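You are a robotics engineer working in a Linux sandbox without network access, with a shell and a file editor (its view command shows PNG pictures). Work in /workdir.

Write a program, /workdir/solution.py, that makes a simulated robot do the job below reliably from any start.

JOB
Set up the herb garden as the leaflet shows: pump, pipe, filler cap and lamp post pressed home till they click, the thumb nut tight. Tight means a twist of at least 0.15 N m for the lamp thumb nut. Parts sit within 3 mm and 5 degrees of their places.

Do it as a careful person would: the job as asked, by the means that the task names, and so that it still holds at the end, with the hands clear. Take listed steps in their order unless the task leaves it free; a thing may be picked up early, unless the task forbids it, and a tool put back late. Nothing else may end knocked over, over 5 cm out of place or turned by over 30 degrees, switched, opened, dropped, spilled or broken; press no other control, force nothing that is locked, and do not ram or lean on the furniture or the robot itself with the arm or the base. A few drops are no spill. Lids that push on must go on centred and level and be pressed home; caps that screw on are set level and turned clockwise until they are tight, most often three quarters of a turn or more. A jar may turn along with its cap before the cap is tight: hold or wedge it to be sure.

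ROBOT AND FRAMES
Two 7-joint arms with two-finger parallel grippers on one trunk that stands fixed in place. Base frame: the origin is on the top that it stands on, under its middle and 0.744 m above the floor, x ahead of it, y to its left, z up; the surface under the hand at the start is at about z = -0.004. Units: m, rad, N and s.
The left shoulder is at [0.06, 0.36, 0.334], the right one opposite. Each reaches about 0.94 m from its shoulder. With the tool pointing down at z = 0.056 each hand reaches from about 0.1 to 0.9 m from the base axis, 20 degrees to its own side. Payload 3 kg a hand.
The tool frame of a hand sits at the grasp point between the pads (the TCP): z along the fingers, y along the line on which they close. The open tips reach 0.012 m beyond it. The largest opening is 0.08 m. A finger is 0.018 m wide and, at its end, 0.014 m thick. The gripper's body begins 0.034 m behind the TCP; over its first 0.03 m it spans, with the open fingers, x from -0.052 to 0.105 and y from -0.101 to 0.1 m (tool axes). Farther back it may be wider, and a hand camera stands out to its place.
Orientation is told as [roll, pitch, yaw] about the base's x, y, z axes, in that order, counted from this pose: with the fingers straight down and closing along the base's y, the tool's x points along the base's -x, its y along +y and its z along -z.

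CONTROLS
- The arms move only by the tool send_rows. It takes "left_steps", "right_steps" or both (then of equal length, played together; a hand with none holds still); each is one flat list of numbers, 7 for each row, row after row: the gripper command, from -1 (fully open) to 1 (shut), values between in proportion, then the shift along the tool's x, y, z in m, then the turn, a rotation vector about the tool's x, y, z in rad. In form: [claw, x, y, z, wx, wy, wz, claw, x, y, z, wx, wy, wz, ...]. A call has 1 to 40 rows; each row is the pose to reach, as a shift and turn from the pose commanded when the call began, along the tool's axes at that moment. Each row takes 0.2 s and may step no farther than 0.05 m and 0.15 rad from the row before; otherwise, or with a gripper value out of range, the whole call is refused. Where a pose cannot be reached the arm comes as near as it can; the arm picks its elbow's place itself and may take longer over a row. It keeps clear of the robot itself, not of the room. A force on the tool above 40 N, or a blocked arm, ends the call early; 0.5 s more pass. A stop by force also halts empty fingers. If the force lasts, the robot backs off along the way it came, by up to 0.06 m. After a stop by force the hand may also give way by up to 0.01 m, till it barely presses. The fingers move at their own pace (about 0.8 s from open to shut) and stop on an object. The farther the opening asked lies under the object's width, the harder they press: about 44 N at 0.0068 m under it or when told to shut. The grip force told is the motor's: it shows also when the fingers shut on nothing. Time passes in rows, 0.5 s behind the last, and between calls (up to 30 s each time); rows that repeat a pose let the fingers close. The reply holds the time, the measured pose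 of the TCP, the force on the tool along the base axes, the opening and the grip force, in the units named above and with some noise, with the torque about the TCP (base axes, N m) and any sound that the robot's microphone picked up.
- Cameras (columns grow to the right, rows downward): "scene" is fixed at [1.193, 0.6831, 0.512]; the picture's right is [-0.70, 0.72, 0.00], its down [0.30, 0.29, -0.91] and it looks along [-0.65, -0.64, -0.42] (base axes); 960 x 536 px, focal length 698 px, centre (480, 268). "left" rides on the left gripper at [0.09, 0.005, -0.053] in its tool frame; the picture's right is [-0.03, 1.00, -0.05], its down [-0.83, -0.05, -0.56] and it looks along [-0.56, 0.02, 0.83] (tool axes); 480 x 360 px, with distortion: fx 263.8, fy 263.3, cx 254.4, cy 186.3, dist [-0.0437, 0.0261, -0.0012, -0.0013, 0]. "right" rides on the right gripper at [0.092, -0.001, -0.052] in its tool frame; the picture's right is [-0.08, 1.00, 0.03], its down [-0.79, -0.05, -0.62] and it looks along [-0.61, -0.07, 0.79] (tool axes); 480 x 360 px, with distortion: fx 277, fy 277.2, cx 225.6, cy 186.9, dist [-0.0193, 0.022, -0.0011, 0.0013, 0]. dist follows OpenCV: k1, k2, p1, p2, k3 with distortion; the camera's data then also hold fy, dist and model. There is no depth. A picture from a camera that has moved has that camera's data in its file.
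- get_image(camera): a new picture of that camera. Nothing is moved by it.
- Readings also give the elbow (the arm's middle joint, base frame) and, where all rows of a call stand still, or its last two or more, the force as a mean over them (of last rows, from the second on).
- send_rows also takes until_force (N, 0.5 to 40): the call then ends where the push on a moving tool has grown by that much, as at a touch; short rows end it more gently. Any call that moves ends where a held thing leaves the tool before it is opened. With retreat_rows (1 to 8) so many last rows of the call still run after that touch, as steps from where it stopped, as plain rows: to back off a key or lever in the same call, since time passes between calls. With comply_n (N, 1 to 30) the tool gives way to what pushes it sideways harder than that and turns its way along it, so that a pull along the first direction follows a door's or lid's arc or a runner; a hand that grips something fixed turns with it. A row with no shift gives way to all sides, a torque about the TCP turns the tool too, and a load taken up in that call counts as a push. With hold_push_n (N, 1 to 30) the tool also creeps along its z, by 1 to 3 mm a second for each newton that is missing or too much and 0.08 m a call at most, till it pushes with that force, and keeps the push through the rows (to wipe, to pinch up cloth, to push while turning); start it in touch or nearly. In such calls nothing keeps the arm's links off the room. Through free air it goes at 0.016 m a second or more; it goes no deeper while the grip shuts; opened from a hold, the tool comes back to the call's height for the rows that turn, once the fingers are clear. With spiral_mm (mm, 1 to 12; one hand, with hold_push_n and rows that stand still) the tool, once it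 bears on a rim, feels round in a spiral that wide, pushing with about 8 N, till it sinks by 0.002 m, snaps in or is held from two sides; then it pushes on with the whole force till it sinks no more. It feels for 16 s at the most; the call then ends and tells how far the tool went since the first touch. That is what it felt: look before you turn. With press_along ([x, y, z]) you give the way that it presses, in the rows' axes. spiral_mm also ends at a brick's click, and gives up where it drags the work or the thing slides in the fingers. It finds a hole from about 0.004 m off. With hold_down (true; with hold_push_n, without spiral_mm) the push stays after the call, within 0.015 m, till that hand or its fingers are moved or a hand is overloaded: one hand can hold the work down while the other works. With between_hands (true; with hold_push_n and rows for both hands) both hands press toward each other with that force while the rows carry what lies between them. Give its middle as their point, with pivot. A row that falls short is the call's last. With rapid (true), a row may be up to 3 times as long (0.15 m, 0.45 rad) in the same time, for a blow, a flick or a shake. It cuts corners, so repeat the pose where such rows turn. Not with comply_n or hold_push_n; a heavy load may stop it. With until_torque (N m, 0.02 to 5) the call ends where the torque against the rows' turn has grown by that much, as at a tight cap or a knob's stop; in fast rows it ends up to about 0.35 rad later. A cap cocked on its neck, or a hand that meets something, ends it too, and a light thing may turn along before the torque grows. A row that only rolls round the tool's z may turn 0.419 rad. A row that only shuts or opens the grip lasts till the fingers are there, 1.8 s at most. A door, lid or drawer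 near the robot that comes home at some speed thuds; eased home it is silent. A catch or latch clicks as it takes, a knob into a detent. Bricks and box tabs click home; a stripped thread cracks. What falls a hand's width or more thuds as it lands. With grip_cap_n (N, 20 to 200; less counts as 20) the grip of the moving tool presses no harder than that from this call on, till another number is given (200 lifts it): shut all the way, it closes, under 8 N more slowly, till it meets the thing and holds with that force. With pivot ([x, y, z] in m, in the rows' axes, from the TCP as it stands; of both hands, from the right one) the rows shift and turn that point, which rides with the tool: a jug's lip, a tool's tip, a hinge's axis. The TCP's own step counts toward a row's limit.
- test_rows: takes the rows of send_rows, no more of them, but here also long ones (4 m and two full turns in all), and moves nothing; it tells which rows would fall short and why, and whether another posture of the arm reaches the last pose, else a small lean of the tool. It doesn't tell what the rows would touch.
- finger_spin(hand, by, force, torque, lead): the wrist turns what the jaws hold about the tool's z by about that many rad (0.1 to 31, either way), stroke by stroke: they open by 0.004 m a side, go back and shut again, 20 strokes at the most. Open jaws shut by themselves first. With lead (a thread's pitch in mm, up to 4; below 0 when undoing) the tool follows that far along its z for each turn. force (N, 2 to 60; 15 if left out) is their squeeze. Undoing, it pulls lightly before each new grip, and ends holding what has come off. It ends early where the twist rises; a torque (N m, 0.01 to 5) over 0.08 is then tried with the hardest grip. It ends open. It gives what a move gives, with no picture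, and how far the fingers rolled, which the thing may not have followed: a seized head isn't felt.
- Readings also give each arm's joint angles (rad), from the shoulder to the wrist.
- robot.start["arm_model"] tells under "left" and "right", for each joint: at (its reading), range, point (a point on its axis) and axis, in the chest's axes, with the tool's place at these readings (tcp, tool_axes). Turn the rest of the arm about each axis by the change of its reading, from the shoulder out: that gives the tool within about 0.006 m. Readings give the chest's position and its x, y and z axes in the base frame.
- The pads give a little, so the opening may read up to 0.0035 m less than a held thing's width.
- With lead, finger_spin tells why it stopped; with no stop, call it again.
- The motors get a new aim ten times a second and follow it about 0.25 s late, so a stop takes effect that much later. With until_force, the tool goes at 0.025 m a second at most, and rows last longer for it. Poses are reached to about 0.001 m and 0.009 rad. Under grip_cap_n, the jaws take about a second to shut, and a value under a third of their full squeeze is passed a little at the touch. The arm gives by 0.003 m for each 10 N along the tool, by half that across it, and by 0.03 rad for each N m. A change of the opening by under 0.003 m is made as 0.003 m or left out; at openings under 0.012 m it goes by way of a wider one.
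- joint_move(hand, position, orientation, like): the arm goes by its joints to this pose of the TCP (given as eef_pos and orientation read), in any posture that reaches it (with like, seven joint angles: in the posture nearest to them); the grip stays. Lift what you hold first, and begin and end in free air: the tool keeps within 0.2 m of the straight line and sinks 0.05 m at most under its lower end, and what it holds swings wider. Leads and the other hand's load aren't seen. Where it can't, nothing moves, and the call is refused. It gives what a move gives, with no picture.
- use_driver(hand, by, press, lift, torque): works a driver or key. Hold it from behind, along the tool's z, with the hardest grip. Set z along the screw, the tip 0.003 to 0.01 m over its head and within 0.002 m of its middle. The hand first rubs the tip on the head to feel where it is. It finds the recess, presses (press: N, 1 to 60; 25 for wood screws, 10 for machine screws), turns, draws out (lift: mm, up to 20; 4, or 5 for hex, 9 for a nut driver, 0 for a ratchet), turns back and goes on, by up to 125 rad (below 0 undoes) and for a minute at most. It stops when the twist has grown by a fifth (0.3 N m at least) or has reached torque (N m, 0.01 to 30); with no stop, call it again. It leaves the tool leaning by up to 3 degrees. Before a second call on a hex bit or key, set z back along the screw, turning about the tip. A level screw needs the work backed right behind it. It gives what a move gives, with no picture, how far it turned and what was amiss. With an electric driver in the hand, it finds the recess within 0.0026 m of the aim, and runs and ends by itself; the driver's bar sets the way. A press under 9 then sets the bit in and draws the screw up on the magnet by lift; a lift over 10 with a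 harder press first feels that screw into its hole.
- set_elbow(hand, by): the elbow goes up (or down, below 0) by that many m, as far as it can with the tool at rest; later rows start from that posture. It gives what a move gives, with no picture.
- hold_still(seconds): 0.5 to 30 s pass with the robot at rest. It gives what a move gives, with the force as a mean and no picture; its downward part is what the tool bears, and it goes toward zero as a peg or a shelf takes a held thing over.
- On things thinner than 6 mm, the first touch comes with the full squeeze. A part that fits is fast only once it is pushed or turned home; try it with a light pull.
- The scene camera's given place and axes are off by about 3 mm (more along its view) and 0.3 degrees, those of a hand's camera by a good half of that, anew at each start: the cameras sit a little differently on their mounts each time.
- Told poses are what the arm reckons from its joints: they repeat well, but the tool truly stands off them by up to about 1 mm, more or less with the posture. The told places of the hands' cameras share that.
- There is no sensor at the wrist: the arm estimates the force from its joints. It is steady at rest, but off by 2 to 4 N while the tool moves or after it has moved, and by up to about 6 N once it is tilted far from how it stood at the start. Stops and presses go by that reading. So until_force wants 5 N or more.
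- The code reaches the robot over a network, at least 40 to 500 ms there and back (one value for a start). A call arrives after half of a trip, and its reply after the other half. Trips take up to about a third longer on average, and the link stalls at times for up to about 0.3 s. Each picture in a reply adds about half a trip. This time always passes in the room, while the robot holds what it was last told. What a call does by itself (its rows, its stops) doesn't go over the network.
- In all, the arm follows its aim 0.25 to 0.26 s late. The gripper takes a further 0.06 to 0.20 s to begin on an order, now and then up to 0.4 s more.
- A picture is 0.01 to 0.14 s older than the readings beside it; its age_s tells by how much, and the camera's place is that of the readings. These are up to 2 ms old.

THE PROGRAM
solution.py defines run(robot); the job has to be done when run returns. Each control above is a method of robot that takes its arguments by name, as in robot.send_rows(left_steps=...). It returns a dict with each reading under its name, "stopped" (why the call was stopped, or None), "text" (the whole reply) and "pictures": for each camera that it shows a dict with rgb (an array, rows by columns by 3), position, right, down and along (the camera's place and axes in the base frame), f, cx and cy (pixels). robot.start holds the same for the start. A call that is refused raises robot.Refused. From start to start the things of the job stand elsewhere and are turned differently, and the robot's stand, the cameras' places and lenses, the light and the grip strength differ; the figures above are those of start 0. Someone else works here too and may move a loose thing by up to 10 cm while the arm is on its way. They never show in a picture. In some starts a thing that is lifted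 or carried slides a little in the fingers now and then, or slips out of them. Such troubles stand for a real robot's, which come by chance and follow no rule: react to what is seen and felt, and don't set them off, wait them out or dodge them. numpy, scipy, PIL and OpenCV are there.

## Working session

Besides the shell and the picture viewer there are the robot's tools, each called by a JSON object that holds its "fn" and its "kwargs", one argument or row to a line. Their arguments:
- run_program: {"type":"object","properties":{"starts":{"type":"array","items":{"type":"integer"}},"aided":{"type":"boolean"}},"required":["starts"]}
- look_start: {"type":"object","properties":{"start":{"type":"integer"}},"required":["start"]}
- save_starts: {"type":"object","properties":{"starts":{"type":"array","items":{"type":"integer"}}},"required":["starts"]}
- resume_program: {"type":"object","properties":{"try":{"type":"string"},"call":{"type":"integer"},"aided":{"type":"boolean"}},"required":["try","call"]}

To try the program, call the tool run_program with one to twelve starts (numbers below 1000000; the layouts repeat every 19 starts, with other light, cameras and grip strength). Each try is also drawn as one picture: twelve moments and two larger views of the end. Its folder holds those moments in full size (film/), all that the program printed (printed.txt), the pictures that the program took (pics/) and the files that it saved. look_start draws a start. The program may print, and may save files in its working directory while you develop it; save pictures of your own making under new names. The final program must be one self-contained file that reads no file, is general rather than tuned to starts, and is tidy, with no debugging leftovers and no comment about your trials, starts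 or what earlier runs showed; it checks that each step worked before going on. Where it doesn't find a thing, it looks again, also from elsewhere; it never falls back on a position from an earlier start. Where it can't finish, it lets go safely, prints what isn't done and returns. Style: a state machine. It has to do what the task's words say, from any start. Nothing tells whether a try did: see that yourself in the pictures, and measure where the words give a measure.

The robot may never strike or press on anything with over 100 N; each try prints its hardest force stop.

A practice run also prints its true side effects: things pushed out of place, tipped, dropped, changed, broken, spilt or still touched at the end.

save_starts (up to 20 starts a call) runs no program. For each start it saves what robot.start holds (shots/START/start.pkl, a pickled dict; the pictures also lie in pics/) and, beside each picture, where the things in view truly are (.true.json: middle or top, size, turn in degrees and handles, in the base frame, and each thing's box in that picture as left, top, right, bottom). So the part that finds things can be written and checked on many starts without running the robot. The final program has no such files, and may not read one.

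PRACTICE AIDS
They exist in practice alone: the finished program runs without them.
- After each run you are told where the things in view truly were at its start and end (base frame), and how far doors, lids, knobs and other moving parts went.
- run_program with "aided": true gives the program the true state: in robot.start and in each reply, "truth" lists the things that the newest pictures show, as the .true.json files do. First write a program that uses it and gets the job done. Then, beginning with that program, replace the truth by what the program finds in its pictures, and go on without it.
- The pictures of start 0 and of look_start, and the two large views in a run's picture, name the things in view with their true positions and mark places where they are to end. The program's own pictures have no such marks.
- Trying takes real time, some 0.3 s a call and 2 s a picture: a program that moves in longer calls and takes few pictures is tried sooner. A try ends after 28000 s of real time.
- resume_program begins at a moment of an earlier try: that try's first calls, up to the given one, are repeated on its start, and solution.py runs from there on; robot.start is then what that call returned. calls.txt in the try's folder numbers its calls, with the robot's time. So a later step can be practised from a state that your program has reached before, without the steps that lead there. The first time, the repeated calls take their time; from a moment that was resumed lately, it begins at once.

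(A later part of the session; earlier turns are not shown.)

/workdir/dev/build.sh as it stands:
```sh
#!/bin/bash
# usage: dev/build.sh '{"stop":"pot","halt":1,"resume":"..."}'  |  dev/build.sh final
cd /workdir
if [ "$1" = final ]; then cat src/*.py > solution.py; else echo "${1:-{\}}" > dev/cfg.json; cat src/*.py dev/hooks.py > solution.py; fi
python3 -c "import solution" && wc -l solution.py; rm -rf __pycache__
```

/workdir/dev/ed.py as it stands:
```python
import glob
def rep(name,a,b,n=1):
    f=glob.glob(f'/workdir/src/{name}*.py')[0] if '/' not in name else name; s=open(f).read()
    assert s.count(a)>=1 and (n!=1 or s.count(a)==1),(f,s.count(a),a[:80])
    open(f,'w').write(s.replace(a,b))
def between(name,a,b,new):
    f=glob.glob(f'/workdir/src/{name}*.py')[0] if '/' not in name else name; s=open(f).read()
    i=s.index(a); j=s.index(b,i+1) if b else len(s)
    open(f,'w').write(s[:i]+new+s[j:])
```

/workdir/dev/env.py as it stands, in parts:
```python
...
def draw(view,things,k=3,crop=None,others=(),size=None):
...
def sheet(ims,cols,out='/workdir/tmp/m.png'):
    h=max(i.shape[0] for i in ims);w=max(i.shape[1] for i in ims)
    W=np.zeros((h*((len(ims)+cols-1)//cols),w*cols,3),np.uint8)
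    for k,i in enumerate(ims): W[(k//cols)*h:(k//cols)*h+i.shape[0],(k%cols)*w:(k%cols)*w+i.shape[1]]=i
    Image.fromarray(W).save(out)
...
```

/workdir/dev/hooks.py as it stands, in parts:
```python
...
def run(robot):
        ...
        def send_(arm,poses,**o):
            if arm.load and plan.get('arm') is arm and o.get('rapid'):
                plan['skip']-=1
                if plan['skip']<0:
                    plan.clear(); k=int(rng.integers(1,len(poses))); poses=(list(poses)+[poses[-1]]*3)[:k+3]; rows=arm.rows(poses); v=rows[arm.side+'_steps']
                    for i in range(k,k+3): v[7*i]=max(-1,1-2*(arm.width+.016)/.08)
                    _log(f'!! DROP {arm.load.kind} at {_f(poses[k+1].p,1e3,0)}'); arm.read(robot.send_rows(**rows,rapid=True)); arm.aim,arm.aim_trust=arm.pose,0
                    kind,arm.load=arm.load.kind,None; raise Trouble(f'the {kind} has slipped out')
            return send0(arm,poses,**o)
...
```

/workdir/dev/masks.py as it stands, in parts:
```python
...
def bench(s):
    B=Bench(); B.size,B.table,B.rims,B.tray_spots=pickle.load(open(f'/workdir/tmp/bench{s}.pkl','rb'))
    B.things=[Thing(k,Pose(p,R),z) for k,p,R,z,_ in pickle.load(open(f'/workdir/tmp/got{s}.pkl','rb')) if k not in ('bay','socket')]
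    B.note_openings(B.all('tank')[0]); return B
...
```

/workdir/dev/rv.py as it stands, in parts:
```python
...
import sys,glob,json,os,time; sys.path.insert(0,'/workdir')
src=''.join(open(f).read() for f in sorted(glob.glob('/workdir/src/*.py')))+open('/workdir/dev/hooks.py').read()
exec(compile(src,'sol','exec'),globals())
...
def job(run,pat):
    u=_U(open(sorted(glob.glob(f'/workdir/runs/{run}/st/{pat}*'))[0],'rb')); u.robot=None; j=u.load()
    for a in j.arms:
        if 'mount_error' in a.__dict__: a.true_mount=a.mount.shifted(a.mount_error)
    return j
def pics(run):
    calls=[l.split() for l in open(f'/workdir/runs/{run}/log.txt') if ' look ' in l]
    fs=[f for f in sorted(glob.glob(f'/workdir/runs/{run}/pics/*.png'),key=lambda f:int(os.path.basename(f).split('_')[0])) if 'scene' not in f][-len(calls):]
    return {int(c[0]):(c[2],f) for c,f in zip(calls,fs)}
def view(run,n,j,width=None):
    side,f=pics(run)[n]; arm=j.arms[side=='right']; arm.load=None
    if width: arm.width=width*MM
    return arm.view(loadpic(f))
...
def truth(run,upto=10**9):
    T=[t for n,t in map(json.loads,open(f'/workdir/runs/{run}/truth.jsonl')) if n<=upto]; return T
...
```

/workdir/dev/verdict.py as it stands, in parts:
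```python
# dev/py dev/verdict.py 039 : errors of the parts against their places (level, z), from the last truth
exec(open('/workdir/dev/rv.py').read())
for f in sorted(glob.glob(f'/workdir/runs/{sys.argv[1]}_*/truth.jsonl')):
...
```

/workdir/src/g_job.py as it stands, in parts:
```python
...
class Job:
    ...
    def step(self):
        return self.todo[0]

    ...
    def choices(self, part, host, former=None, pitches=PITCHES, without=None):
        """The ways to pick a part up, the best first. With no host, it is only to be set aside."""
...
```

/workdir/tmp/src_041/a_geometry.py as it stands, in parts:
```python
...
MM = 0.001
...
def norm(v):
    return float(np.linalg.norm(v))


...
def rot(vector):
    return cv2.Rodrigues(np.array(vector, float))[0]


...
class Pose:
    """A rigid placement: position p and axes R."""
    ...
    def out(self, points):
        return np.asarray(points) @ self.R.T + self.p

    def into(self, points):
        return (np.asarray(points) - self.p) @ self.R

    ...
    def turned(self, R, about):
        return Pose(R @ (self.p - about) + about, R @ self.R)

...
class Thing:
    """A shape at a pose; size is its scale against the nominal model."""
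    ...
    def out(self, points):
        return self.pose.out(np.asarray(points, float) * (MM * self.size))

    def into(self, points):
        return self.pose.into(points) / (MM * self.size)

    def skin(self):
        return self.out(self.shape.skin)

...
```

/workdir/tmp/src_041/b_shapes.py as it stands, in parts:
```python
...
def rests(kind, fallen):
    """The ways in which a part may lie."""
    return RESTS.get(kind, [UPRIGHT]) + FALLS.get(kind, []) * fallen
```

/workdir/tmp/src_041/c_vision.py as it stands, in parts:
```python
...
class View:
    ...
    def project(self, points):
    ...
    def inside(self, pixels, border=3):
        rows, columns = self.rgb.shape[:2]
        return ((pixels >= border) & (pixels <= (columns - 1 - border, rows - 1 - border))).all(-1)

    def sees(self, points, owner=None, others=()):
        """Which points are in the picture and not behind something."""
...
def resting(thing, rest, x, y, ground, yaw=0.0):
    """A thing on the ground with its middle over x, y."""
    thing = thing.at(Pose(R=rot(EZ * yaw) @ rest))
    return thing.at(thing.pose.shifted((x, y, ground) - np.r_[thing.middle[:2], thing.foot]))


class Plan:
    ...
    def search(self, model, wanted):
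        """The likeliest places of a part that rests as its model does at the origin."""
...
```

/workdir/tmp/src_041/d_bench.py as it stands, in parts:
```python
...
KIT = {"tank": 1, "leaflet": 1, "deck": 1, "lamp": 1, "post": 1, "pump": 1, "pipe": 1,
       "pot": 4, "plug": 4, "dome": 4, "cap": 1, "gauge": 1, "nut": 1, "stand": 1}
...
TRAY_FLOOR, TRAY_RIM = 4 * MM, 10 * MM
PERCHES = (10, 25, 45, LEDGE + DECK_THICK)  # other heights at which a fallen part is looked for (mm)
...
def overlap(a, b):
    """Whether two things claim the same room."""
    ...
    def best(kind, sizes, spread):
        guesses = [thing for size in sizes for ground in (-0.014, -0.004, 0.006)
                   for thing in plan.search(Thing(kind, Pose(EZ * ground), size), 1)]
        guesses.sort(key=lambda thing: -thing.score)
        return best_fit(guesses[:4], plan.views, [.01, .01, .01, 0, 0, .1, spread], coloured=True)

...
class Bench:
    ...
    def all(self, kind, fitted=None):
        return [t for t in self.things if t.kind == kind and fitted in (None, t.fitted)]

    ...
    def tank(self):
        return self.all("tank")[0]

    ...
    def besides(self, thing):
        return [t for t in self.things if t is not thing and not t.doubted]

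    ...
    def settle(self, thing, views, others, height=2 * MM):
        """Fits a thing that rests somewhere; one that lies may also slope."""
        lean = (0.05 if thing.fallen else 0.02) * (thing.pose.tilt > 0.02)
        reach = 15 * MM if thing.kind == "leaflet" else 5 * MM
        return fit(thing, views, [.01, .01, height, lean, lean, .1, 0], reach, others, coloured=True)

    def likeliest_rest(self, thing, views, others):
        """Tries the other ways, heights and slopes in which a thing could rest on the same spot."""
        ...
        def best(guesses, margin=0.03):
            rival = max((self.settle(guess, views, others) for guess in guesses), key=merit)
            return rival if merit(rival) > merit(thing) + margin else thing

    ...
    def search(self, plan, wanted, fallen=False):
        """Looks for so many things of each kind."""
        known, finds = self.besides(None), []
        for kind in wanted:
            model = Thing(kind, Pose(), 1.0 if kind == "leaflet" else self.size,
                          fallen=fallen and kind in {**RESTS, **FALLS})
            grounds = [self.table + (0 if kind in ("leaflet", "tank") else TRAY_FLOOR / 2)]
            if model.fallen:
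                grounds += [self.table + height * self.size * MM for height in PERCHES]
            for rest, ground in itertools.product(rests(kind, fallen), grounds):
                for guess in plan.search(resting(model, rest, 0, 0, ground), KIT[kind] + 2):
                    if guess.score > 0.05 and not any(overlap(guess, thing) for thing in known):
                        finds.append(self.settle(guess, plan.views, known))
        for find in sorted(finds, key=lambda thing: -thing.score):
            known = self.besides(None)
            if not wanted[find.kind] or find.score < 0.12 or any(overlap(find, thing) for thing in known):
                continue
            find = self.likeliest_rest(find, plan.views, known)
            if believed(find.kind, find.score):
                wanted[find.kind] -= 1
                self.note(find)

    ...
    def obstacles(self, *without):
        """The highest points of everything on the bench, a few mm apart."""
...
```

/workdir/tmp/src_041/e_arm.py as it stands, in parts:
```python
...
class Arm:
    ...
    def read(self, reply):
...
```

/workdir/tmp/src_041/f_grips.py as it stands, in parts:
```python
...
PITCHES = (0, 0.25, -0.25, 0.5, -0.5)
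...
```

```bash
cd /workdir && for s in 93 94 96 97 98 99; do echo == $s; grep -E 'DROP|fallen' runs/042_start$s/log.txt | cut -c1-170 | uniq | awk '/DROP/{n=0} n++<3'; done; cat > tmp/t.py <<'E'
exec(open('/workdir/dev/rv.py').read())
ims=[]
for s in (93,94,96,97,98,99):
    r=f'042_start{s}'; st=sorted(glob.glob(f'runs/{r}/st/*choose*'))[-1]; j=job(r,os.path.basename(st)); n=int(os.path.basename(st)[:4])
    p=[t for t in j.bench.all(j.step.kind,False)][0]; P=pics(r); best=None
    for k in sorted(k for k in P if k<=n)[-16:]:
        v=view(r,k,j,80); m=v.sees(p.skin()[::7],None,j.bench.besides(p)).mean()/norm(v.pose.p-p.middle)*v.inside(v.project(p.middle),50)
        if best is None or m>best[0]: best=m,v
    im=draw(best[1],[p],3,size=(500,420),crop=p.middle); cv2.putText(im,str(s),(5,25),0,.8,(0,255,0),2); ims.append(im); print(s,p.kind,j.bench.tank.into(p.middle).round(),round(p.pose.tilt*57.3))
sheet(ims,3)
E
dev/py tmp/t.py
```

```text
== 93
!! DROP pipe at (527,231,319)
    missing {} fallen pipe(560,278,10)tilt97 s0.58
!! DROP pipe at (507,94,340)
    missing {} fallen pipe(509,18,16)tilt96 s0.59
== 94
!! DROP pipe at (588,296,65)
    missing {} fallen pipe(599,296,10)tilt95 s0.50
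!! DROP pipe at (534,231,319)
    missing {'pipe': 1} fallen
    missing {} fallen pipe(600,153,4)tilt95 s0.55
!! DROP pot at (564,324,108)
    missing {} fallen pipe(600,153,4)tilt95 s0.55 pot(577,307,25)tilt0 s0.74
!! DROP post at (591,238,67)
    missing {} fallen pipe(600,153,4)tilt95 s0.55 pot(421,228,26)tilt0 s0.74 post(518,210,6)tilt89 s0.70
!! DROP post at (574,228,61)
    missing {} fallen pipe(600,153,4)tilt95 s0.55 pot(421,228,26)tilt0 s0.74 post(519,210,6)tilt89 s0.72
== 96
!! DROP pump at (655,263,107)
    missing {} fallen pump(653,266,22)tilt0 s0.74
!! DROP pump at (654,264,172)
    missing {} fallen pump(654,266,22)tilt0 s0.75
!! DROP pot at (637,48,109)
    missing {} fallen pot(636,49,25)tilt0 s0.74
!! DROP dome at (481,-76,234)
    missing {} fallen dome(558,82,22)tilt89 s0.61
== 97
!! DROP plug at (590,-171,234)
    missing {} fallen plug(427,-162,44)tilt92 s0.36
    missing {} fallen plug(579,-129,9)tilt82 s0.36
== 98
!! DROP pump at (597,255,166)
    missing {} fallen pump(602,273,19)tilt0 s0.83
!! DROP pump at (597,252,167)
    missing {} fallen pump(602,272,19)tilt0 s0.82
!! DROP deck at (461,-415,63)
    missing {} fallen deck(463,-432,13)tilt0 s0.93
!! DROP dome at (423,-48,224)
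    missing {} fallen dome(544,20,13)tilt179 s0.63
!! DROP dome at (520,186,340)
    missing {} fallen dome(505,271,23)tilt82 s0.43
== 99
!! DROP pipe at (363,-65,187)
    missing {} fallen pipe(361,-117,10)tilt96 s0.50
93 pipe [ 22. -17.  17.] 96
94 pipe [-170.   76.    8.] 95
96 dome [110. -84.  23.] 89
97 plug [ -8. -78.  15.] 82
98 dome [ 286. -151.   28.] 96
99 pipe [-110.   20.   16.] 96
```

View /workdir/tmp/m.png

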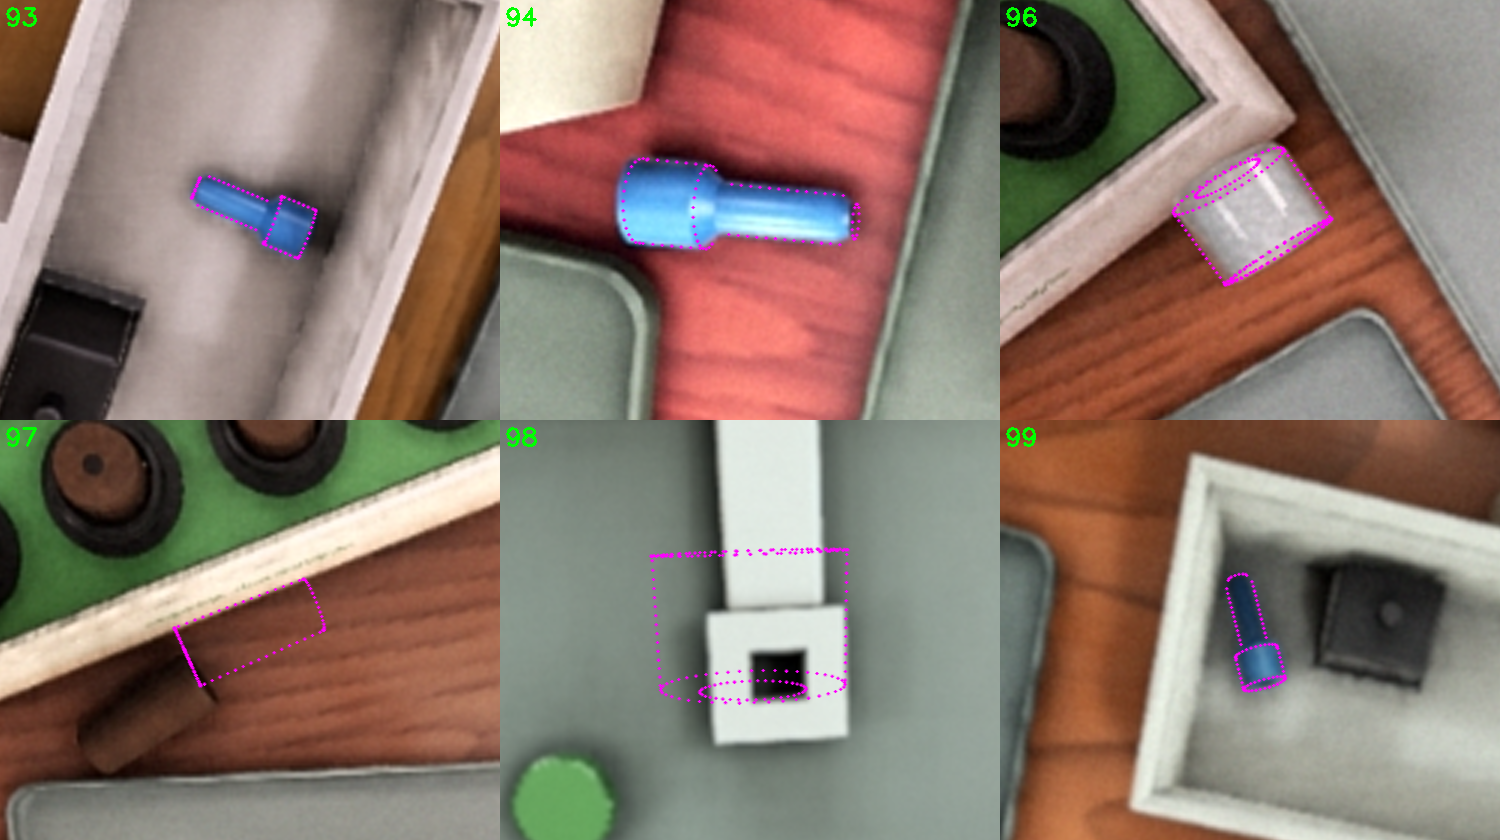

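```bash
cd /workdir && cat dev/mc.py; cat > tmp/mc2.py <<'E'
exec(open('/workdir/dev/rv.py').read())
rng=np.random.default_rng(0); g0=grips_of
def skewed(part,pitches):
    for g in g0(part,pitches):
        for a in (-.35,.35): yield g._replace(pose=g.pose.turned(rot(part.pose.R[2]*a),g.pose.p),style='shift',width=g.width+.006)
for kind in sys.argv[1:]:
  res=[]; t0=time.time()
  for r in ('041_start82','041_start87','041_start91','041_start109'):
    j=job(r,f'*choose_{kind}'); b=j.bench; part=b.all(kind,False)[0]; b.things.remove(part); host=b.all(j.step.host)[0]; tree=cKDTree(b.obstacles()[:,:2]); n=0
    while n<8:
        x,y,_=b.tank.out((rng.uniform(-220,220),rng.uniform(-145,145),0)); R=rests(kind,True); rest=[q for q in R if abs(q[2,2])<.7][0] if rng.random()<.7 else R[rng.integers(len(R))]
        p=resting(part,rest,x,y,b.table,rng.uniform(0,6.3)); l=np.abs(b.tank.into(p.middle))
        if tree.query(p.skin()[:,:2])[0].min()<.003 or (l[0]<140 and l[1]<64): continue
        n+=1; grips_of=g0
        k=0 if j.choices(p,None,pitches=PITCHES[:5]) else 1 if j.choices(p,None,pitches=(.65,-.65,.8,-.8,1,-1)) else None
        if k is None: grips_of=skewed; k=2 if j.choices(p,None,pitches=(0,.5,-.5,.65,-.65,.8,-.8)) else 3
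        res.append(k)
  print(kind,np.bincount(res,minlength=4),round(time.time()-t0))
E
(timeout 560 dev/py tmp/mc2.py pot plug dome & timeout 560 dev/py tmp/mc2.py pipe cap gauge nut; wait)
```

```text
# Monte Carlo: how often a part has no grip when it is shifted a little. usage: mc.py kind n
exec(open('/workdir/dev/rv.py').read())
kind,n=sys.argv[1],int(sys.argv[2]); rng=np.random.default_rng(1)
def cases(kind,n,shift=.04,turn=.2):
  for f in sorted(glob.glob('/workdir/runs/039_start*')):
    r=f.split('/')[3]
    try: j=job(r,f'*approach_{kind}')
    except IndexError: continue
    p=j.part; p0=p.pose; tree=cKDTree(j.bench.obstacles(p)[:,:2]); k=0
    for _ in range(3000):
        p.pose=p0; p.pose=p0.turned(rot(EZ*rng.uniform(-turn,turn)),p.middle).shifted((*rng.uniform(-shift,shift,2),0))
        if tree.query(p.skin()[:,:2])[0].min()<.002: continue
        yield r,j,p
        k+=1
        if k==n: break
if __name__=='__main__' and len(sys.argv)==3:
  out=collections.defaultdict(list)
  for r,j,p in cases(kind,n,*((.04,.2) if kind in('post','lamp','deck') else (.07,3))): out[r].append(round(j.difficulty(p,j.host)))
  for r in out: print(r,int(r[9:])%19,sorted(out[r]))
  print(kind,np.mean([c>=200 for v in out.values() for c in v]))
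pipe [ 8  0  1 23] 54
cap [13  0  2 17] 76
gauge [20  0  2 10] 25
nut [12  3  3 14] 55
pot [15  0  2 15] 80
plug [18  1  2 11] 72
dome [ 9  1  5 17] 78
```

```bash
cd /workdir && cat > tmp/t.py <<'E'
exec(open('/workdir/dev/rv.py').read())
ims=[]
for s,kind,true in ((98,'dome',(.529,.171,.037)),(97,'plug',(.593,-.185,.005))):
    r=f'042_start{s}'; st=sorted(glob.glob(f'runs/{r}/st/*choose*'))[-1]; j=job(r,os.path.basename(st)); b=j.bench
    print([t for t in truth(r)[-1] if norm(np.array(t['centre'])-true)<.005])
    for p in b.all(kind,False): p.doubted=True
    plan=j.plan(); known=b.besides(None); finds=[]; model=Thing(kind,Pose(),b.size,fallen=True)
    for rest,ground in itertools.product(rests(kind,True),[b.table+TRAY_FLOOR/2]+[b.table+h*b.size*MM for h in PERCHES]):
        for g in plan.search(resting(model,rest,0,0,ground),KIT[kind]+2):
            if g.score>.05 and not any(overlap(g,t) for t in known): finds.append((g.score,b.settle(g,plan.views,known)))
            elif norm(g.middle-true)<.02: print('  rejected',g.score,g.middle*1e3,[t.kind for t in known if overlap(g,t)])
    for g,f in sorted(finds,key=lambda x:-x[1].score)[:7]:
        q=b.likeliest_rest(f,plan.views,known); print(s,'%.2f %.2f %.2f'%(g,f.score,q.score),(q.middle*1e3).round(),round(q.pose.tilt*57),'TRUE' if norm(q.middle-true)<.015 else '')
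    vs=sorted((v for v in plan.views if v.inside(v.project(np.array(true)),40)),key=lambda v:norm(v.pose.p-true))[:3]
    ims+=[draw(v,[b.tank],3,size=(420,360),crop=true) for v in vs]
sheet(ims,3)
E
dev/py tmp/t.py
```

```text
[{'name': 'sprouting dome', 'centre': [0.529, 0.171, 0.037], 'size': [0.046, 0.046, 0.037], 'yaw': 0.0, 'tilt': 87, 'foot_top_z': [0.008, 0.066]}]
  rejected 0.12736384570598602 [531.   166.5   22.86] ['post']
98 0.14 0.37 0.37 [537. 378.  88.] 0 
98 0.13 0.36 0.56 [529. 171.  38.] 87 TRUE
98 0.14 0.35 0.41 [168. 203.  58.] 23 
98 0.79 0.34 0.34 [267.  55.  90.] 91 
98 0.07 0.32 0.32 [ 271. -120.   88.] 177 
98 0.19 0.32 0.36 [422. 366.  17.] 0 
98 0.08 0.31 0.39 [529. 166.  23.] 87 TRUE
[{'name': 'seed plug', 'centre': [0.593, -0.185, 0.005], 'corners': [[0.585, -0.215, 0.006], [0.609, -0.211, 0.003], [0.603, -0.155, 0.004], [0.574, -0.16, 0.008]], 'top_z': 0.018}]
97 0.25 0.28 0.31 [ 576. -187.    7.] 89 
97 0.09 0.27 0.27 [ 380. -279.   25.] 177 
97 0.11 0.27 0.27 [ 429. -145.   44.] 176 
97 0.20 0.26 0.25 [ 426. -160.   93.] 0 
97 0.10 0.25 0.25 [426. 118.  22.] 177 
97 0.12 0.24 0.32 [ 427. -144.   63.] 177 
97 0.12 0.23 0.23 [ 426. -170.   64.] 177 
```

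View /workdir/tmp/m.png

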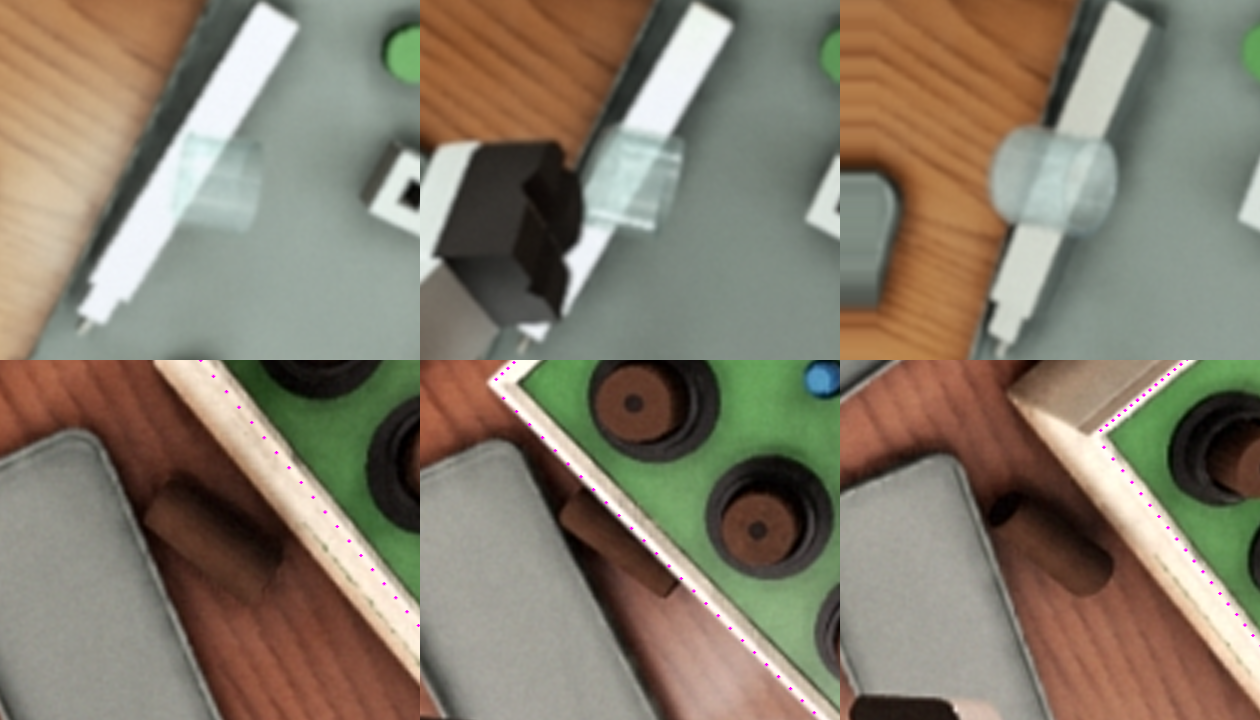

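```bash
cd /workdir && cat > tmp/t.py <<'E'
exec(open('/workdir/dev/rv.py').read())
s,kind,true=97,'plug',np.array((.593,-.185,.005))
r=f'042_start{s}'
for st in sorted(glob.glob(f'runs/{r}/st/*choose*'))[-5:]:
    j=job(r,os.path.basename(st)); b=j.bench
    for p in b.all(kind,False): p.doubted=True
    plan=j.plan(); known=b.besides(None); model=Thing(kind,Pose(),b.size,fallen=True); t0=time.time()
    G=plan.search(resting(model,rests(kind,True)[1],0,0,b.table+.002),60); free=[g for g in G if not any(overlap(g,t) for t in known)]
    print([(G.index(g),i,round(g.score,2),round(b.settle(g,plan.views,known).score,2)) for i,g in enumerate(free) if norm(g.middle-true)<.012],round(G[0].score,2),len(free),round(time.time()-t0))
E
dev/py tmp/t.py
```

```text
[(13, 13, 0.23, 0.3)] 0.26 60 3
[] 0.36 60 2
[] 0.36 60 2
[(33, 33, 0.24, 0.24)] 0.36 60 2
[(25, 25, 0.21, 0.22)] 0.27 60 2
```

```bash
cd /workdir && cat > tmp/p.py <<'E'
exec(open('/workdir/dev/ed.py').read())
rep('d','''        for find in sorted(finds, key=lambda thing: -thing.score):
''','''        finds.sort(key=lambda thing: -thing.score)
        if fallen:  # a first fit may miss a fallen part's slope
            finds[:6] = [self.likeliest_rest(find, plan.views, known) for find in finds[:6]]
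        for find in sorted(finds, key=lambda thing: -thing.score):
''')
rep('/workdir/dev/hooks.py',"k=int(rng.integers(1,len(poses)))","k=int(rng.integers(1,max(4,int(len(poses)*cfg.get('early',1)))))")
E
python3 tmp/p.py; dev/build.sh '{"halt":12,"early":0.45,"drop":{"*":0,"plug":0.12,"dome":0.12,"cap":0.4,"gauge":0.4,"post":0.3,"lamp":0.4,"nut":0.5}}'
```

```text
2230 solution.py
```

{"fn": "run_program", "kwargs": {
  "starts": [101,103,104,106,107,108,110,111],
  "aided": true
}}

```text
start 101: the program ran to its end; ended at 1542 s after 753 calls; force stops 0; side effects: none; picture: runs/043_start101/film.png
truly, at the start (base frame, m): herb garden tank middle [0.386, -0.034, 0.028], turned 85.0 degrees; planting deck middle [0.417, -0.412, 0.008], turned -14.0 degrees; net pot middle [0.599, 0.038, 0.018], turned 150.0 degrees; seed plug middle [0.591, 0.195, 0.022]; sprouting dome middle [0.554, -0.185, 0.012], turned 83.0 degrees; net pot middle [0.389, -0.305, 0.018], turned -79.0 degrees; seed plug middle [0.449, -0.267, 0.023]; sprouting dome middle [0.577, -0.1, 0.012], turned -162.0 degrees; net pot middle [0.311, -0.284, 0.018], turned 135.0 degrees; seed plug middle [0.388, -0.238, 0.023]; sprouting dome middle [0.589, -0.021, 0.012], turned 61.0 degrees; net pot middle [0.484, -0.305, 0.018], turned -59.0 degrees; seed plug middle [0.228, -0.254, 0.018]; sprouting dome middle [0.54, -0.344, 0.012], turned 164.0 degrees; water gauge middle [0.586, -0.271, 0.029], turned -22.0 degrees; grow lamp middle [0.509, 0.289, 0.004], turned 177.0 degrees
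truly, at the end (base frame, m): herb garden tank middle [0.385, -0.034, 0.028], turned 85.0 degrees; planting deck middle [0.4, -0.035, 0.069], turned 85.0 degrees; net pot middle [0.427, 0.052, 0.049], turned 175.0 degrees; seed plug middle [0.427, 0.052, 0.057]; sprouting dome middle [0.418, -0.065, 0.082], turned 33.0 degrees; net pot middle [0.418, -0.065, 0.049], turned 5.0 degrees; seed plug middle [0.414, -0.124, 0.057]; sprouting dome middle [0.423, -0.006, 0.082], turned 149.0 degrees; net pot middle [0.423, -0.006, 0.049], turned -34.0 degrees; seed plug middle [0.423, -0.006, 0.057]; sprouting dome middle [0.427, 0.053, 0.082], turned 55.0 degrees; net pot middle [0.414, -0.124, 0.049], turned -18.0 degrees; seed plug middle [0.418, -0.065, 0.057]; sprouting dome middle [0.414, -0.125, 0.082], turned -156.0 degrees; water gauge middle [0.361, -0.132, 0.044], turned 63.0 degrees; grow lamp middle [0.376, -0.034, 0.199], turned 84.0 degrees
carry: the dome has slipped out
carry: the dome has slipped out
carry: the lamp has slipped out
carry: the lamp has slipped out

start 103: the program ran to its end; ended at 1218 s after 605 calls; force stops 0; side effects: none; picture: runs/043_start103/film.png
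truly, at the start (base frame, m): herb garden tank middle [0.469, -0.134, 0.031], turned 89.0 degrees; planting deck middle [0.464, -0.508, 0.01], turned -13.0 degrees; net pot middle [0.525, -0.405, 0.021], turned 111.0 degrees; seed plug middle [0.612, -0.344, 0.025]; sprouting dome middle [0.649, -0.121, 0.015], turned 166.0 degrees; net pot middle [0.413, -0.387, 0.021], turned 56.0 degrees; seed plug middle [0.476, -0.357, 0.025]; sprouting dome middle [0.645, -0.255, 0.015], turned -59.0 degrees; net pot middle [0.584, -0.417, 0.021], turned 177.0 degrees; seed plug middle [0.44, -0.308, 0.025]; sprouting dome middle [0.638, -0.189, 0.015], turned -121.0 degrees; net pot middle [0.345, -0.385, 0.021], turned -1.0 degrees; seed plug middle [0.319, -0.223, 0.021]; sprouting dome middle [0.64, -0.054, 0.015], turned -76.0 degrees; water gauge middle [0.748, 0.106, 0.028], turned -55.0 degrees; grow lamp middle [0.535, 0.229, 0.007], turned 168.0 degrees
truly, at the end (base frame, m): herb garden tank middle [0.468, -0.133, 0.031], turned 89.0 degrees; planting deck middle [0.482, -0.134, 0.075], turned 89.0 degrees; net pot middle [0.503, -0.164, 0.053], turned 94.0 degrees; seed plug middle [0.502, -0.164, 0.062]; sprouting dome middle [0.503, -0.104, 0.088], turned 104.0 degrees; net pot middle [0.504, -0.103, 0.053], turned 35.0 degrees; seed plug middle [0.503, -0.228, 0.062]; sprouting dome middle [0.503, -0.228, 0.088], turned -136.0 degrees; net pot middle [0.503, -0.228, 0.053], turned 174.0 degrees; seed plug middle [0.504, -0.103, 0.063]; sprouting dome middle [0.503, -0.164, 0.088], turned -168.0 degrees; net pot middle [0.506, -0.042, 0.053], turned 88.0 degrees; seed plug middle [0.506, -0.042, 0.062]; sprouting dome middle [0.506, -0.043, 0.088],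 turned -152.0 degrees; water gauge middle [0.447, -0.236, 0.048], turned -132.0 degrees; grow lamp middle [0.458, -0.134, 0.21], turned 88.0 degrees
carry: the cap has slipped out

start 104: the program ran to its end; ended at 1487 s after 681 calls; force stops 0; side effects: none; picture: runs/043_start104/film.png
truly, at the start (base frame, m): herb garden tank middle [0.465, -0.022, 0.038], turned 93.0 degrees; planting deck middle [0.586, -0.422, 0.017], turned -5.0 degrees; net pot middle [0.57, -0.287, 0.027], turned 88.0 degrees; seed plug middle [0.693, -0.243, 0.032]; sprouting dome middle [0.699, -0.333, 0.021], turned 103.0 degrees; net pot middle [0.679, -0.05, 0.027], turned -78.0 degrees; seed plug middle [0.732, -0.258, 0.032]; sprouting dome middle [0.628, -0.312, 0.021], turned -10.0 degrees; net pot middle [0.654, 0.02, 0.027], turned -49.0 degrees; seed plug middle [0.624, -0.259, 0.032]; sprouting dome middle [0.472, -0.301, 0.021], turned -27.0 degrees; net pot middle [0.628, 0.11, 0.027], turned -54.0 degrees; sprouting dome middle [0.675, -0.118, 0.021], turned -168.0 degrees; water gauge middle [0.538, 0.229, 0.039], turned 174.0 degrees; grow lamp middle [0.499, 0.324, 0.013], turned -167.0 degrees; water pump middle [0.593, 0.296, 0.027], turned -113.0 degrees
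truly, at the end (base frame, m): herb garden tank middle [0.465, -0.022, 0.038], turned 93.0 degrees; planting deck middle [0.48, -0.022, 0.081], turned 93.0 degrees; net pot middle [0.507, -0.113, 0.06], turned 166.0 degrees; seed plug middle [0.5, 0.01, 0.068]; sprouting dome middle [0.507, -0.114, 0.094], turned 135.0 degrees; net pot middle [0.504, -0.052, 0.06], turned -136.0 degrees; seed plug middle [0.504, -0.052, 0.068]; sprouting dome middle [0.504, -0.052, 0.094], turned 67.0 degrees; net pot middle [0.5, 0.01, 0.06], turned -121.0 degrees; seed plug middle [0.507, -0.113, 0.068]; sprouting dome middle [0.5, 0.01, 0.094], turned -70.0 degrees; net pot middle [0.498, 0.071, 0.06], turned -22.0 degrees; seed plug middle [0.498, 0.071, 0.068]; sprouting dome middle [0.498, 0.071, 0.094], turned -136.0 degrees; water gauge middle [0.454, -0.128, 0.055], turned 72.0 degrees; grow lamp middle [0.455, -0.023, 0.217], turned 92.0 degrees
carry: the dome has slipped out
carry: the cap has slipped out
grasp: the cap has slipped out

start 106: the program ran to its end; ended at 1562 s after 932 calls; force stops 0; side effects: hg gauge on the floor; picture: runs/043_start106/film.png
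truly, at the start (base frame, m): herb garden tank middle [0.482, -0.021, 0.038], turned -86.0 degrees; planting deck middle [0.675, -0.367, 0.017], turned 13.0 degrees; net pot middle [0.73, -0.078, 0.027], turned 109.0 degrees; seed plug middle [0.706, -0.182, 0.032]; sprouting dome middle [0.539, -0.299, 0.021], turned 160.0 degrees; net pot middle [0.591, -0.246, 0.027], turned -69.0 degrees; seed plug middle [0.615, 0.271, 0.032]; sprouting dome middle [0.668, -0.246, 0.021], turned -36.0 degrees; net pot middle [0.678, 0.061, 0.027], turned -113.0 degrees; seed plug middle [0.604, -0.193, 0.032]; sprouting dome middle [0.712, -0.011, 0.021], turned 36.0 degrees; net pot middle [0.761, -0.25, 0.027], turned -91.0 degrees; seed plug middle [0.43, -0.216, 0.028]; sprouting dome middle [0.666, 0.127, 0.021], turned -79.0 degrees; water gauge middle [0.737, -0.157, 0.039], turned 43.0 degrees; grow lamp middle [0.47, 0.357, 0.013], turned -167.0 degrees
truly, at the end (base frame, m): herb garden tank middle [0.482, -0.021, 0.038], turned -86.0 degrees; planting deck middle [0.468, -0.021, 0.081], turned -86.0 degrees; net pot middle [0.444, 0.008, 0.06], turned -171.0 degrees; seed plug middle [0.444, 0.008, 0.068]; sprouting dome middle [0.454, -0.115, 0.094], turned -166.0 degrees; net pot middle [0.449, -0.053, 0.06], turned -95.0 degrees; seed plug middle [0.44, 0.068, 0.069]; sprouting dome middle [0.45, -0.053, 0.094], turned -16.0 degrees; net pot middle [0.439, 0.068, 0.06], turned -168.0 degrees; seed plug middle [0.449, -0.053, 0.069]; sprouting dome middle [0.445, 0.008, 0.094], turned 70.0 degrees; net pot middle [0.454, -0.114, 0.06], turned -10.0 degrees; seed plug middle [0.454, -0.114, 0.068]; sprouting dome middle [0.439, 0.068, 0.094], turned -105.0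 degrees; grow lamp middle [0.47, 0.357, 0.013], turned -167.0 degrees; riser pipe middle [0.494, 0.034, 0.07], turned -10.0 degrees
grasp: the cap has slipped out
grasp: the gauge has slipped out
grasp: the gauge has slipped out
carry: the gauge has slipped out
hand_over: the gauge has slipped out
hand_over: the gauge has slipped out
grasp: the fingers met something above the gauge
grasp: the fingers met something above the gauge
hand_over: the gauge has slipped out
approach: the gauge is gone
approach: the gauge is gone
Not done: gauge, post, lamp, nut

start 107: the program ran to its end; ended at 1515 s after 873 calls; force stops 0; side effects: hg filler on the floor; picture: runs/043_start107/film.png
truly, at the start (base frame, m): herb garden tank middle [0.446, -0.133, 0.034], turned 88.0 degrees; planting deck middle [0.532, -0.523, 0.012], turned -11.0 degrees; net pot middle [0.669, -0.233, 0.022], turned 77.0 degrees; seed plug middle [0.666, -0.369, 0.027]; sprouting dome middle [0.661, -0.027, 0.016], turned -51.0 degrees; net pot middle [0.659, -0.161, 0.022], turned 132.0 degrees; seed plug middle [0.607, -0.37, 0.027]; sprouting dome middle [0.594, -0.436, 0.016], turned -47.0 degrees; net pot middle [0.529, -0.416, 0.022], turned 126.0 degrees; seed plug middle [0.495, 0.123, 0.028]; sprouting dome middle [0.68, -0.097, 0.016], turned 69.0 degrees; net pot middle [0.673, -0.436, 0.022], turned 10.0 degrees; seed plug middle [0.335, -0.357, 0.023]; sprouting dome middle [0.353, -0.448, 0.012], turned 75.0 degrees; water gauge middle [0.543, -0.354, 0.035], turned -166.0 degrees; grow lamp middle [0.509, 0.24, 0.008], turned 173.0 degrees
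truly, at the end (base frame, m): herb garden tank middle [0.446, -0.134, 0.034], turned 88.0 degrees; planting deck middle [0.461, -0.135, 0.079], turned 88.0 degrees; net pot middle [0.486, -0.103, 0.057], turned 46.0 degrees; seed plug middle [0.483, -0.168, 0.066]; sprouting dome middle [0.488, -0.041, 0.093], turned -38.0 degrees; net pot middle [0.488, -0.04, 0.057], turned -140.0 degrees; seed plug middle [0.481, -0.231, 0.066]; sprouting dome middle [0.484, -0.168, 0.093], turned 13.0 degrees; net pot middle [0.483, -0.168, 0.057], turned 94.0 degrees; seed plug middle [0.488, -0.04, 0.066]; sprouting dome middle [0.487, -0.103, 0.093], turned 67.0 degrees; net pot middle [0.48, -0.231, 0.057], turned 97.0 degrees; seed plug middle [0.486, -0.103, 0.066]; sprouting dome middle [0.481, -0.231, 0.093], turned 103.0 degrees; water gauge middle [0.543, -0.354, 0.035], turned -166.0 degrees; grow lamp middle [0.509, 0.24, 0.008], turned 173.0 degrees
grasp: the cap has slipped out
carry: the cap has slipped out
carry: the cap has slipped out
choose: no cap is to be seen
choose: no cap is to be seen
choose: no cap is to be seen
choose: no cap is to be seen
choose: no cap is to be seen
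choose: no cap is to be seen
choose: no cap is to be seen
Not done: cap, gauge, post, lamp, nut

start 108: the program ran to its end; ended at 1562 s after 904 calls; force stops 0; side effects: hg gauge on the floor; picture: runs/043_start108/film.png
truly, at the start (base frame, m): herb garden tank middle [0.49, 0.034, 0.038], turned -78.0 degrees; planting deck middle [0.67, -0.324, 0.017], turned 11.0 degrees; net pot middle [0.59, 0.455, 0.027], turned 147.0 degrees; seed plug middle [0.68, 0.3, 0.032]; sprouting dome middle [0.794, -0.186, 0.021], turned -129.0 degrees; net pot middle [0.674, 0.027, 0.028], turned -153.0 degrees; seed plug middle [0.665, -0.17, 0.032]; sprouting dome middle [0.639, 0.17, 0.022], turned 141.0 degrees; net pot middle [0.62, -0.221, 0.027], turned 152.0 degrees; seed plug middle [0.618, -0.152, 0.032]; sprouting dome middle [0.708, -0.029, 0.022], turned 65.0 degrees; net pot middle [0.705, -0.204, 0.027], turned 24.0 degrees; seed plug middle [0.442, -0.168, 0.028]; sprouting dome middle [0.453, -0.336, 0.017], turned -161.0 degrees; water gauge middle [0.775, -0.132, 0.039], turned 29.0 degrees; grow lamp middle [0.462, 0.377, 0.013], turned -167.0 degrees
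truly, at the end (base frame, m): herb garden tank middle [0.49, 0.034, 0.038], turned -78.0 degrees; planting deck middle [0.475, 0.031, 0.081], turned -78.0 degrees; net pot middle [0.436, 0.116, 0.06], turned 68.0 degrees; seed plug middle [0.436, 0.116, 0.069]; sprouting dome middle [0.461, -0.004, 0.095], turned 153.0 degrees; net pot middle [0.448, 0.056, 0.06], turned -95.0 degrees; seed plug middle [0.472, -0.064, 0.069]; sprouting dome middle [0.435, 0.116, 0.095], turned 122.0 degrees; net pot middle [0.472, -0.064, 0.06], turned -122.0 degrees; seed plug middle [0.448, 0.056, 0.069]; sprouting dome middle [0.448, 0.056, 0.095], turned 107.0 degrees; net pot middle [0.461, -0.004, 0.06], turned -24.0 degrees; seed plug middle [0.461, -0.004, 0.069]; sprouting dome middle [0.473, -0.064, 0.095], turned -166.0 degrees; grow lamp middle [0.462, 0.377, 0.013], turned -167.0 degrees; riser pipe middle [0.494, 0.091, 0.071], turned -3.0 degrees
carry: the gauge has slipped out
choose: no gauge is to be seen
choose: no gauge is to be seen
choose: no gauge is to be seen
choose: no gauge is to be seen
choose: no gauge is to be seen
choose: no gauge is to be seen
choose: no gauge is to be seen
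choose: no gauge is to be seen
choose: no gauge is to be seen
Not done: gauge, post, lamp, nut

start 110: the program ran to its end; ended at 1436 s after 749 calls; force stops 0; side effects: none; picture: runs/043_start110/film.png
truly, at the start (base frame, m): herb garden tank middle [0.488, 0.015, 0.039], turned 99.0 degrees; planting deck middle [0.658, -0.329, 0.016], turned 11.0 degrees; net pot middle [0.685, -0.223, 0.027], turned 8.0 degrees; seed plug middle [0.725, -0.149, 0.032]; sprouting dome middle [0.744, -0.201, 0.02], turned -75.0 degrees; net pot middle [0.668, 0.04, 0.027], turned 6.0 degrees; seed plug middle [0.625, 0.284, 0.032]; sprouting dome middle [0.672, -0.032, 0.02], turned -99.0 degrees; net pot middle [0.652, 0.11, 0.027], turned -70.0 degrees; seed plug middle [0.607, -0.164, 0.032]; sprouting dome middle [0.612, -0.221, 0.02], turned 136.0 degrees; net pot middle [0.611, 0.177, 0.027], turned -17.0 degrees; seed plug middle [0.498, -0.18, 0.032]; sprouting dome middle [0.452, -0.274, 0.016], turned 137.0 degrees; water gauge middle [0.644, -0.149, 0.04], turned 156.0 degrees; grow lamp middle [0.433, 0.39, 0.012], turned -46.0 degrees
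truly, at the end (base frame, m): herb garden tank middle [0.488, 0.015, 0.039], turned 99.0 degrees; planting deck middle [0.504, 0.018, 0.085], turned 99.0 degrees; net pot middle [0.544, -0.077, 0.062], turned 3.0 degrees; seed plug middle [0.522, 0.053, 0.072]; sprouting dome middle [0.532, -0.012, 0.1], turned 9.0 degrees; net pot middle [0.533, -0.011, 0.062], turned 60.0 degrees; seed plug middle [0.512, 0.119, 0.072]; sprouting dome middle [0.512, 0.119, 0.1], turned -15.0 degrees; net pot middle [0.522, 0.053, 0.062], turned -139.0 degrees; seed plug middle [0.533, -0.012, 0.072]; sprouting dome middle [0.544, -0.077, 0.1], turned 74.0 degrees; net pot middle [0.512, 0.119, 0.062], turned 7.0 degrees; seed plug middle [0.544, -0.077, 0.072]; sprouting dome middle [0.532, -0.148, 0.032], turned 11.0 degrees; water gauge middle [0.552, -0.276, 0.04], turned 114.0 degrees; grow lamp middle [0.433, 0.39, 0.012], turned -46.0 degrees
grasp: the plug has slipped out
carry: the dome has slipped out
hand_over: the dome has slipped out
choose: there is no way to take the dome
choose: there is no way to take the dome
choose: there is no way to take the dome
choose: there is no way to take the dome
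choose: there is no way to take the dome
choose: there is no way to take the dome
choose: there is no way to take the dome
choose: there is no way to take the dome
choose: there is no way to take the dome

start 111: the program ran to its end; ended at 2161 s after 1212 calls; force stops 0; side effects: none; picture: runs/043_start111/film.png
truly, at the start (base frame, m): herb garden tank middle [0.411, -0.02, 0.03], turned 74.0 degrees; planting deck middle [0.425, -0.405, 0.009], turned -12.0 degrees; net pot middle [0.554, -0.163, 0.02], turned -177.0 degrees; seed plug middle [0.588, -0.278, 0.024]; sprouting dome middle [0.597, -0.334, 0.013], turned 143.0 degrees; net pot middle [0.449, -0.3, 0.019], turned 121.0 degrees; seed plug middle [0.525, -0.261, 0.024]; sprouting dome middle [0.618, -0.055, 0.014], turned -51.0 degrees; net pot middle [0.611, 0.328, 0.019], turned -171.0 degrees; seed plug middle [0.428, -0.242, 0.024]; sprouting dome middle [0.584, -0.101, 0.014], turned 149.0 degrees; net pot middle [0.635, 0.001, 0.02], turned -153.0 degrees; seed plug middle [0.303, -0.221, 0.02]; sprouting dome middle [0.275, -0.297, 0.01], turned -15.0 degrees; water gauge middle [0.747, 0.184, 0.027], turned 133.0 degrees; grow lamp middle [0.539, 0.231, 0.006], turned -110.0 degrees
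truly, at the end (base frame, m): herb garden tank middle [0.41, -0.02, 0.03], turned 74.0 degrees; planting deck middle [0.425, -0.025, 0.073], turned 74.0 degrees; net pot middle [0.437, -0.06, 0.052], turned -103.0 degrees; seed plug middle [0.421, -0.118, 0.06]; sprouting dome middle [0.421, -0.119, 0.086], turned 172.0 degrees; net pot middle [0.421, -0.118, 0.052], turned 76.0 degrees; seed plug middle [0.437, -0.06, 0.06]; sprouting dome middle [0.471, 0.056, 0.086], turned -52.0 degrees; net pot middle [0.471, 0.056, 0.052], turned 173.0 degrees; seed plug middle [0.456, -0.002, 0.06]; sprouting dome middle [0.455, -0.002, 0.086], turned 133.0 degrees; net pot middle [0.456, -0.002, 0.052], turned 145.0 degrees; seed plug middle [0.471, 0.056, 0.06]; sprouting dome middle [0.438, -0.06, 0.086], turned 59.0 degrees; water gauge middle [0.367, -0.115, 0.047], turned 162.0 degrees; grow lamp middle [0.401, -0.018, 0.206], turned 73.0 degrees
grasp: the post has slipped out
hand_over: the post has slipped out
grasp: the lamp has slipped out
grasp: the lamp has slipped out
grasp: the nut has slipped out
set_aside: the nut has slipped out
grasp: the nut has slipped out
grasp: the nut has slipped out
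carry: the nut has slipped out
set_aside: the nut has slipped out
```

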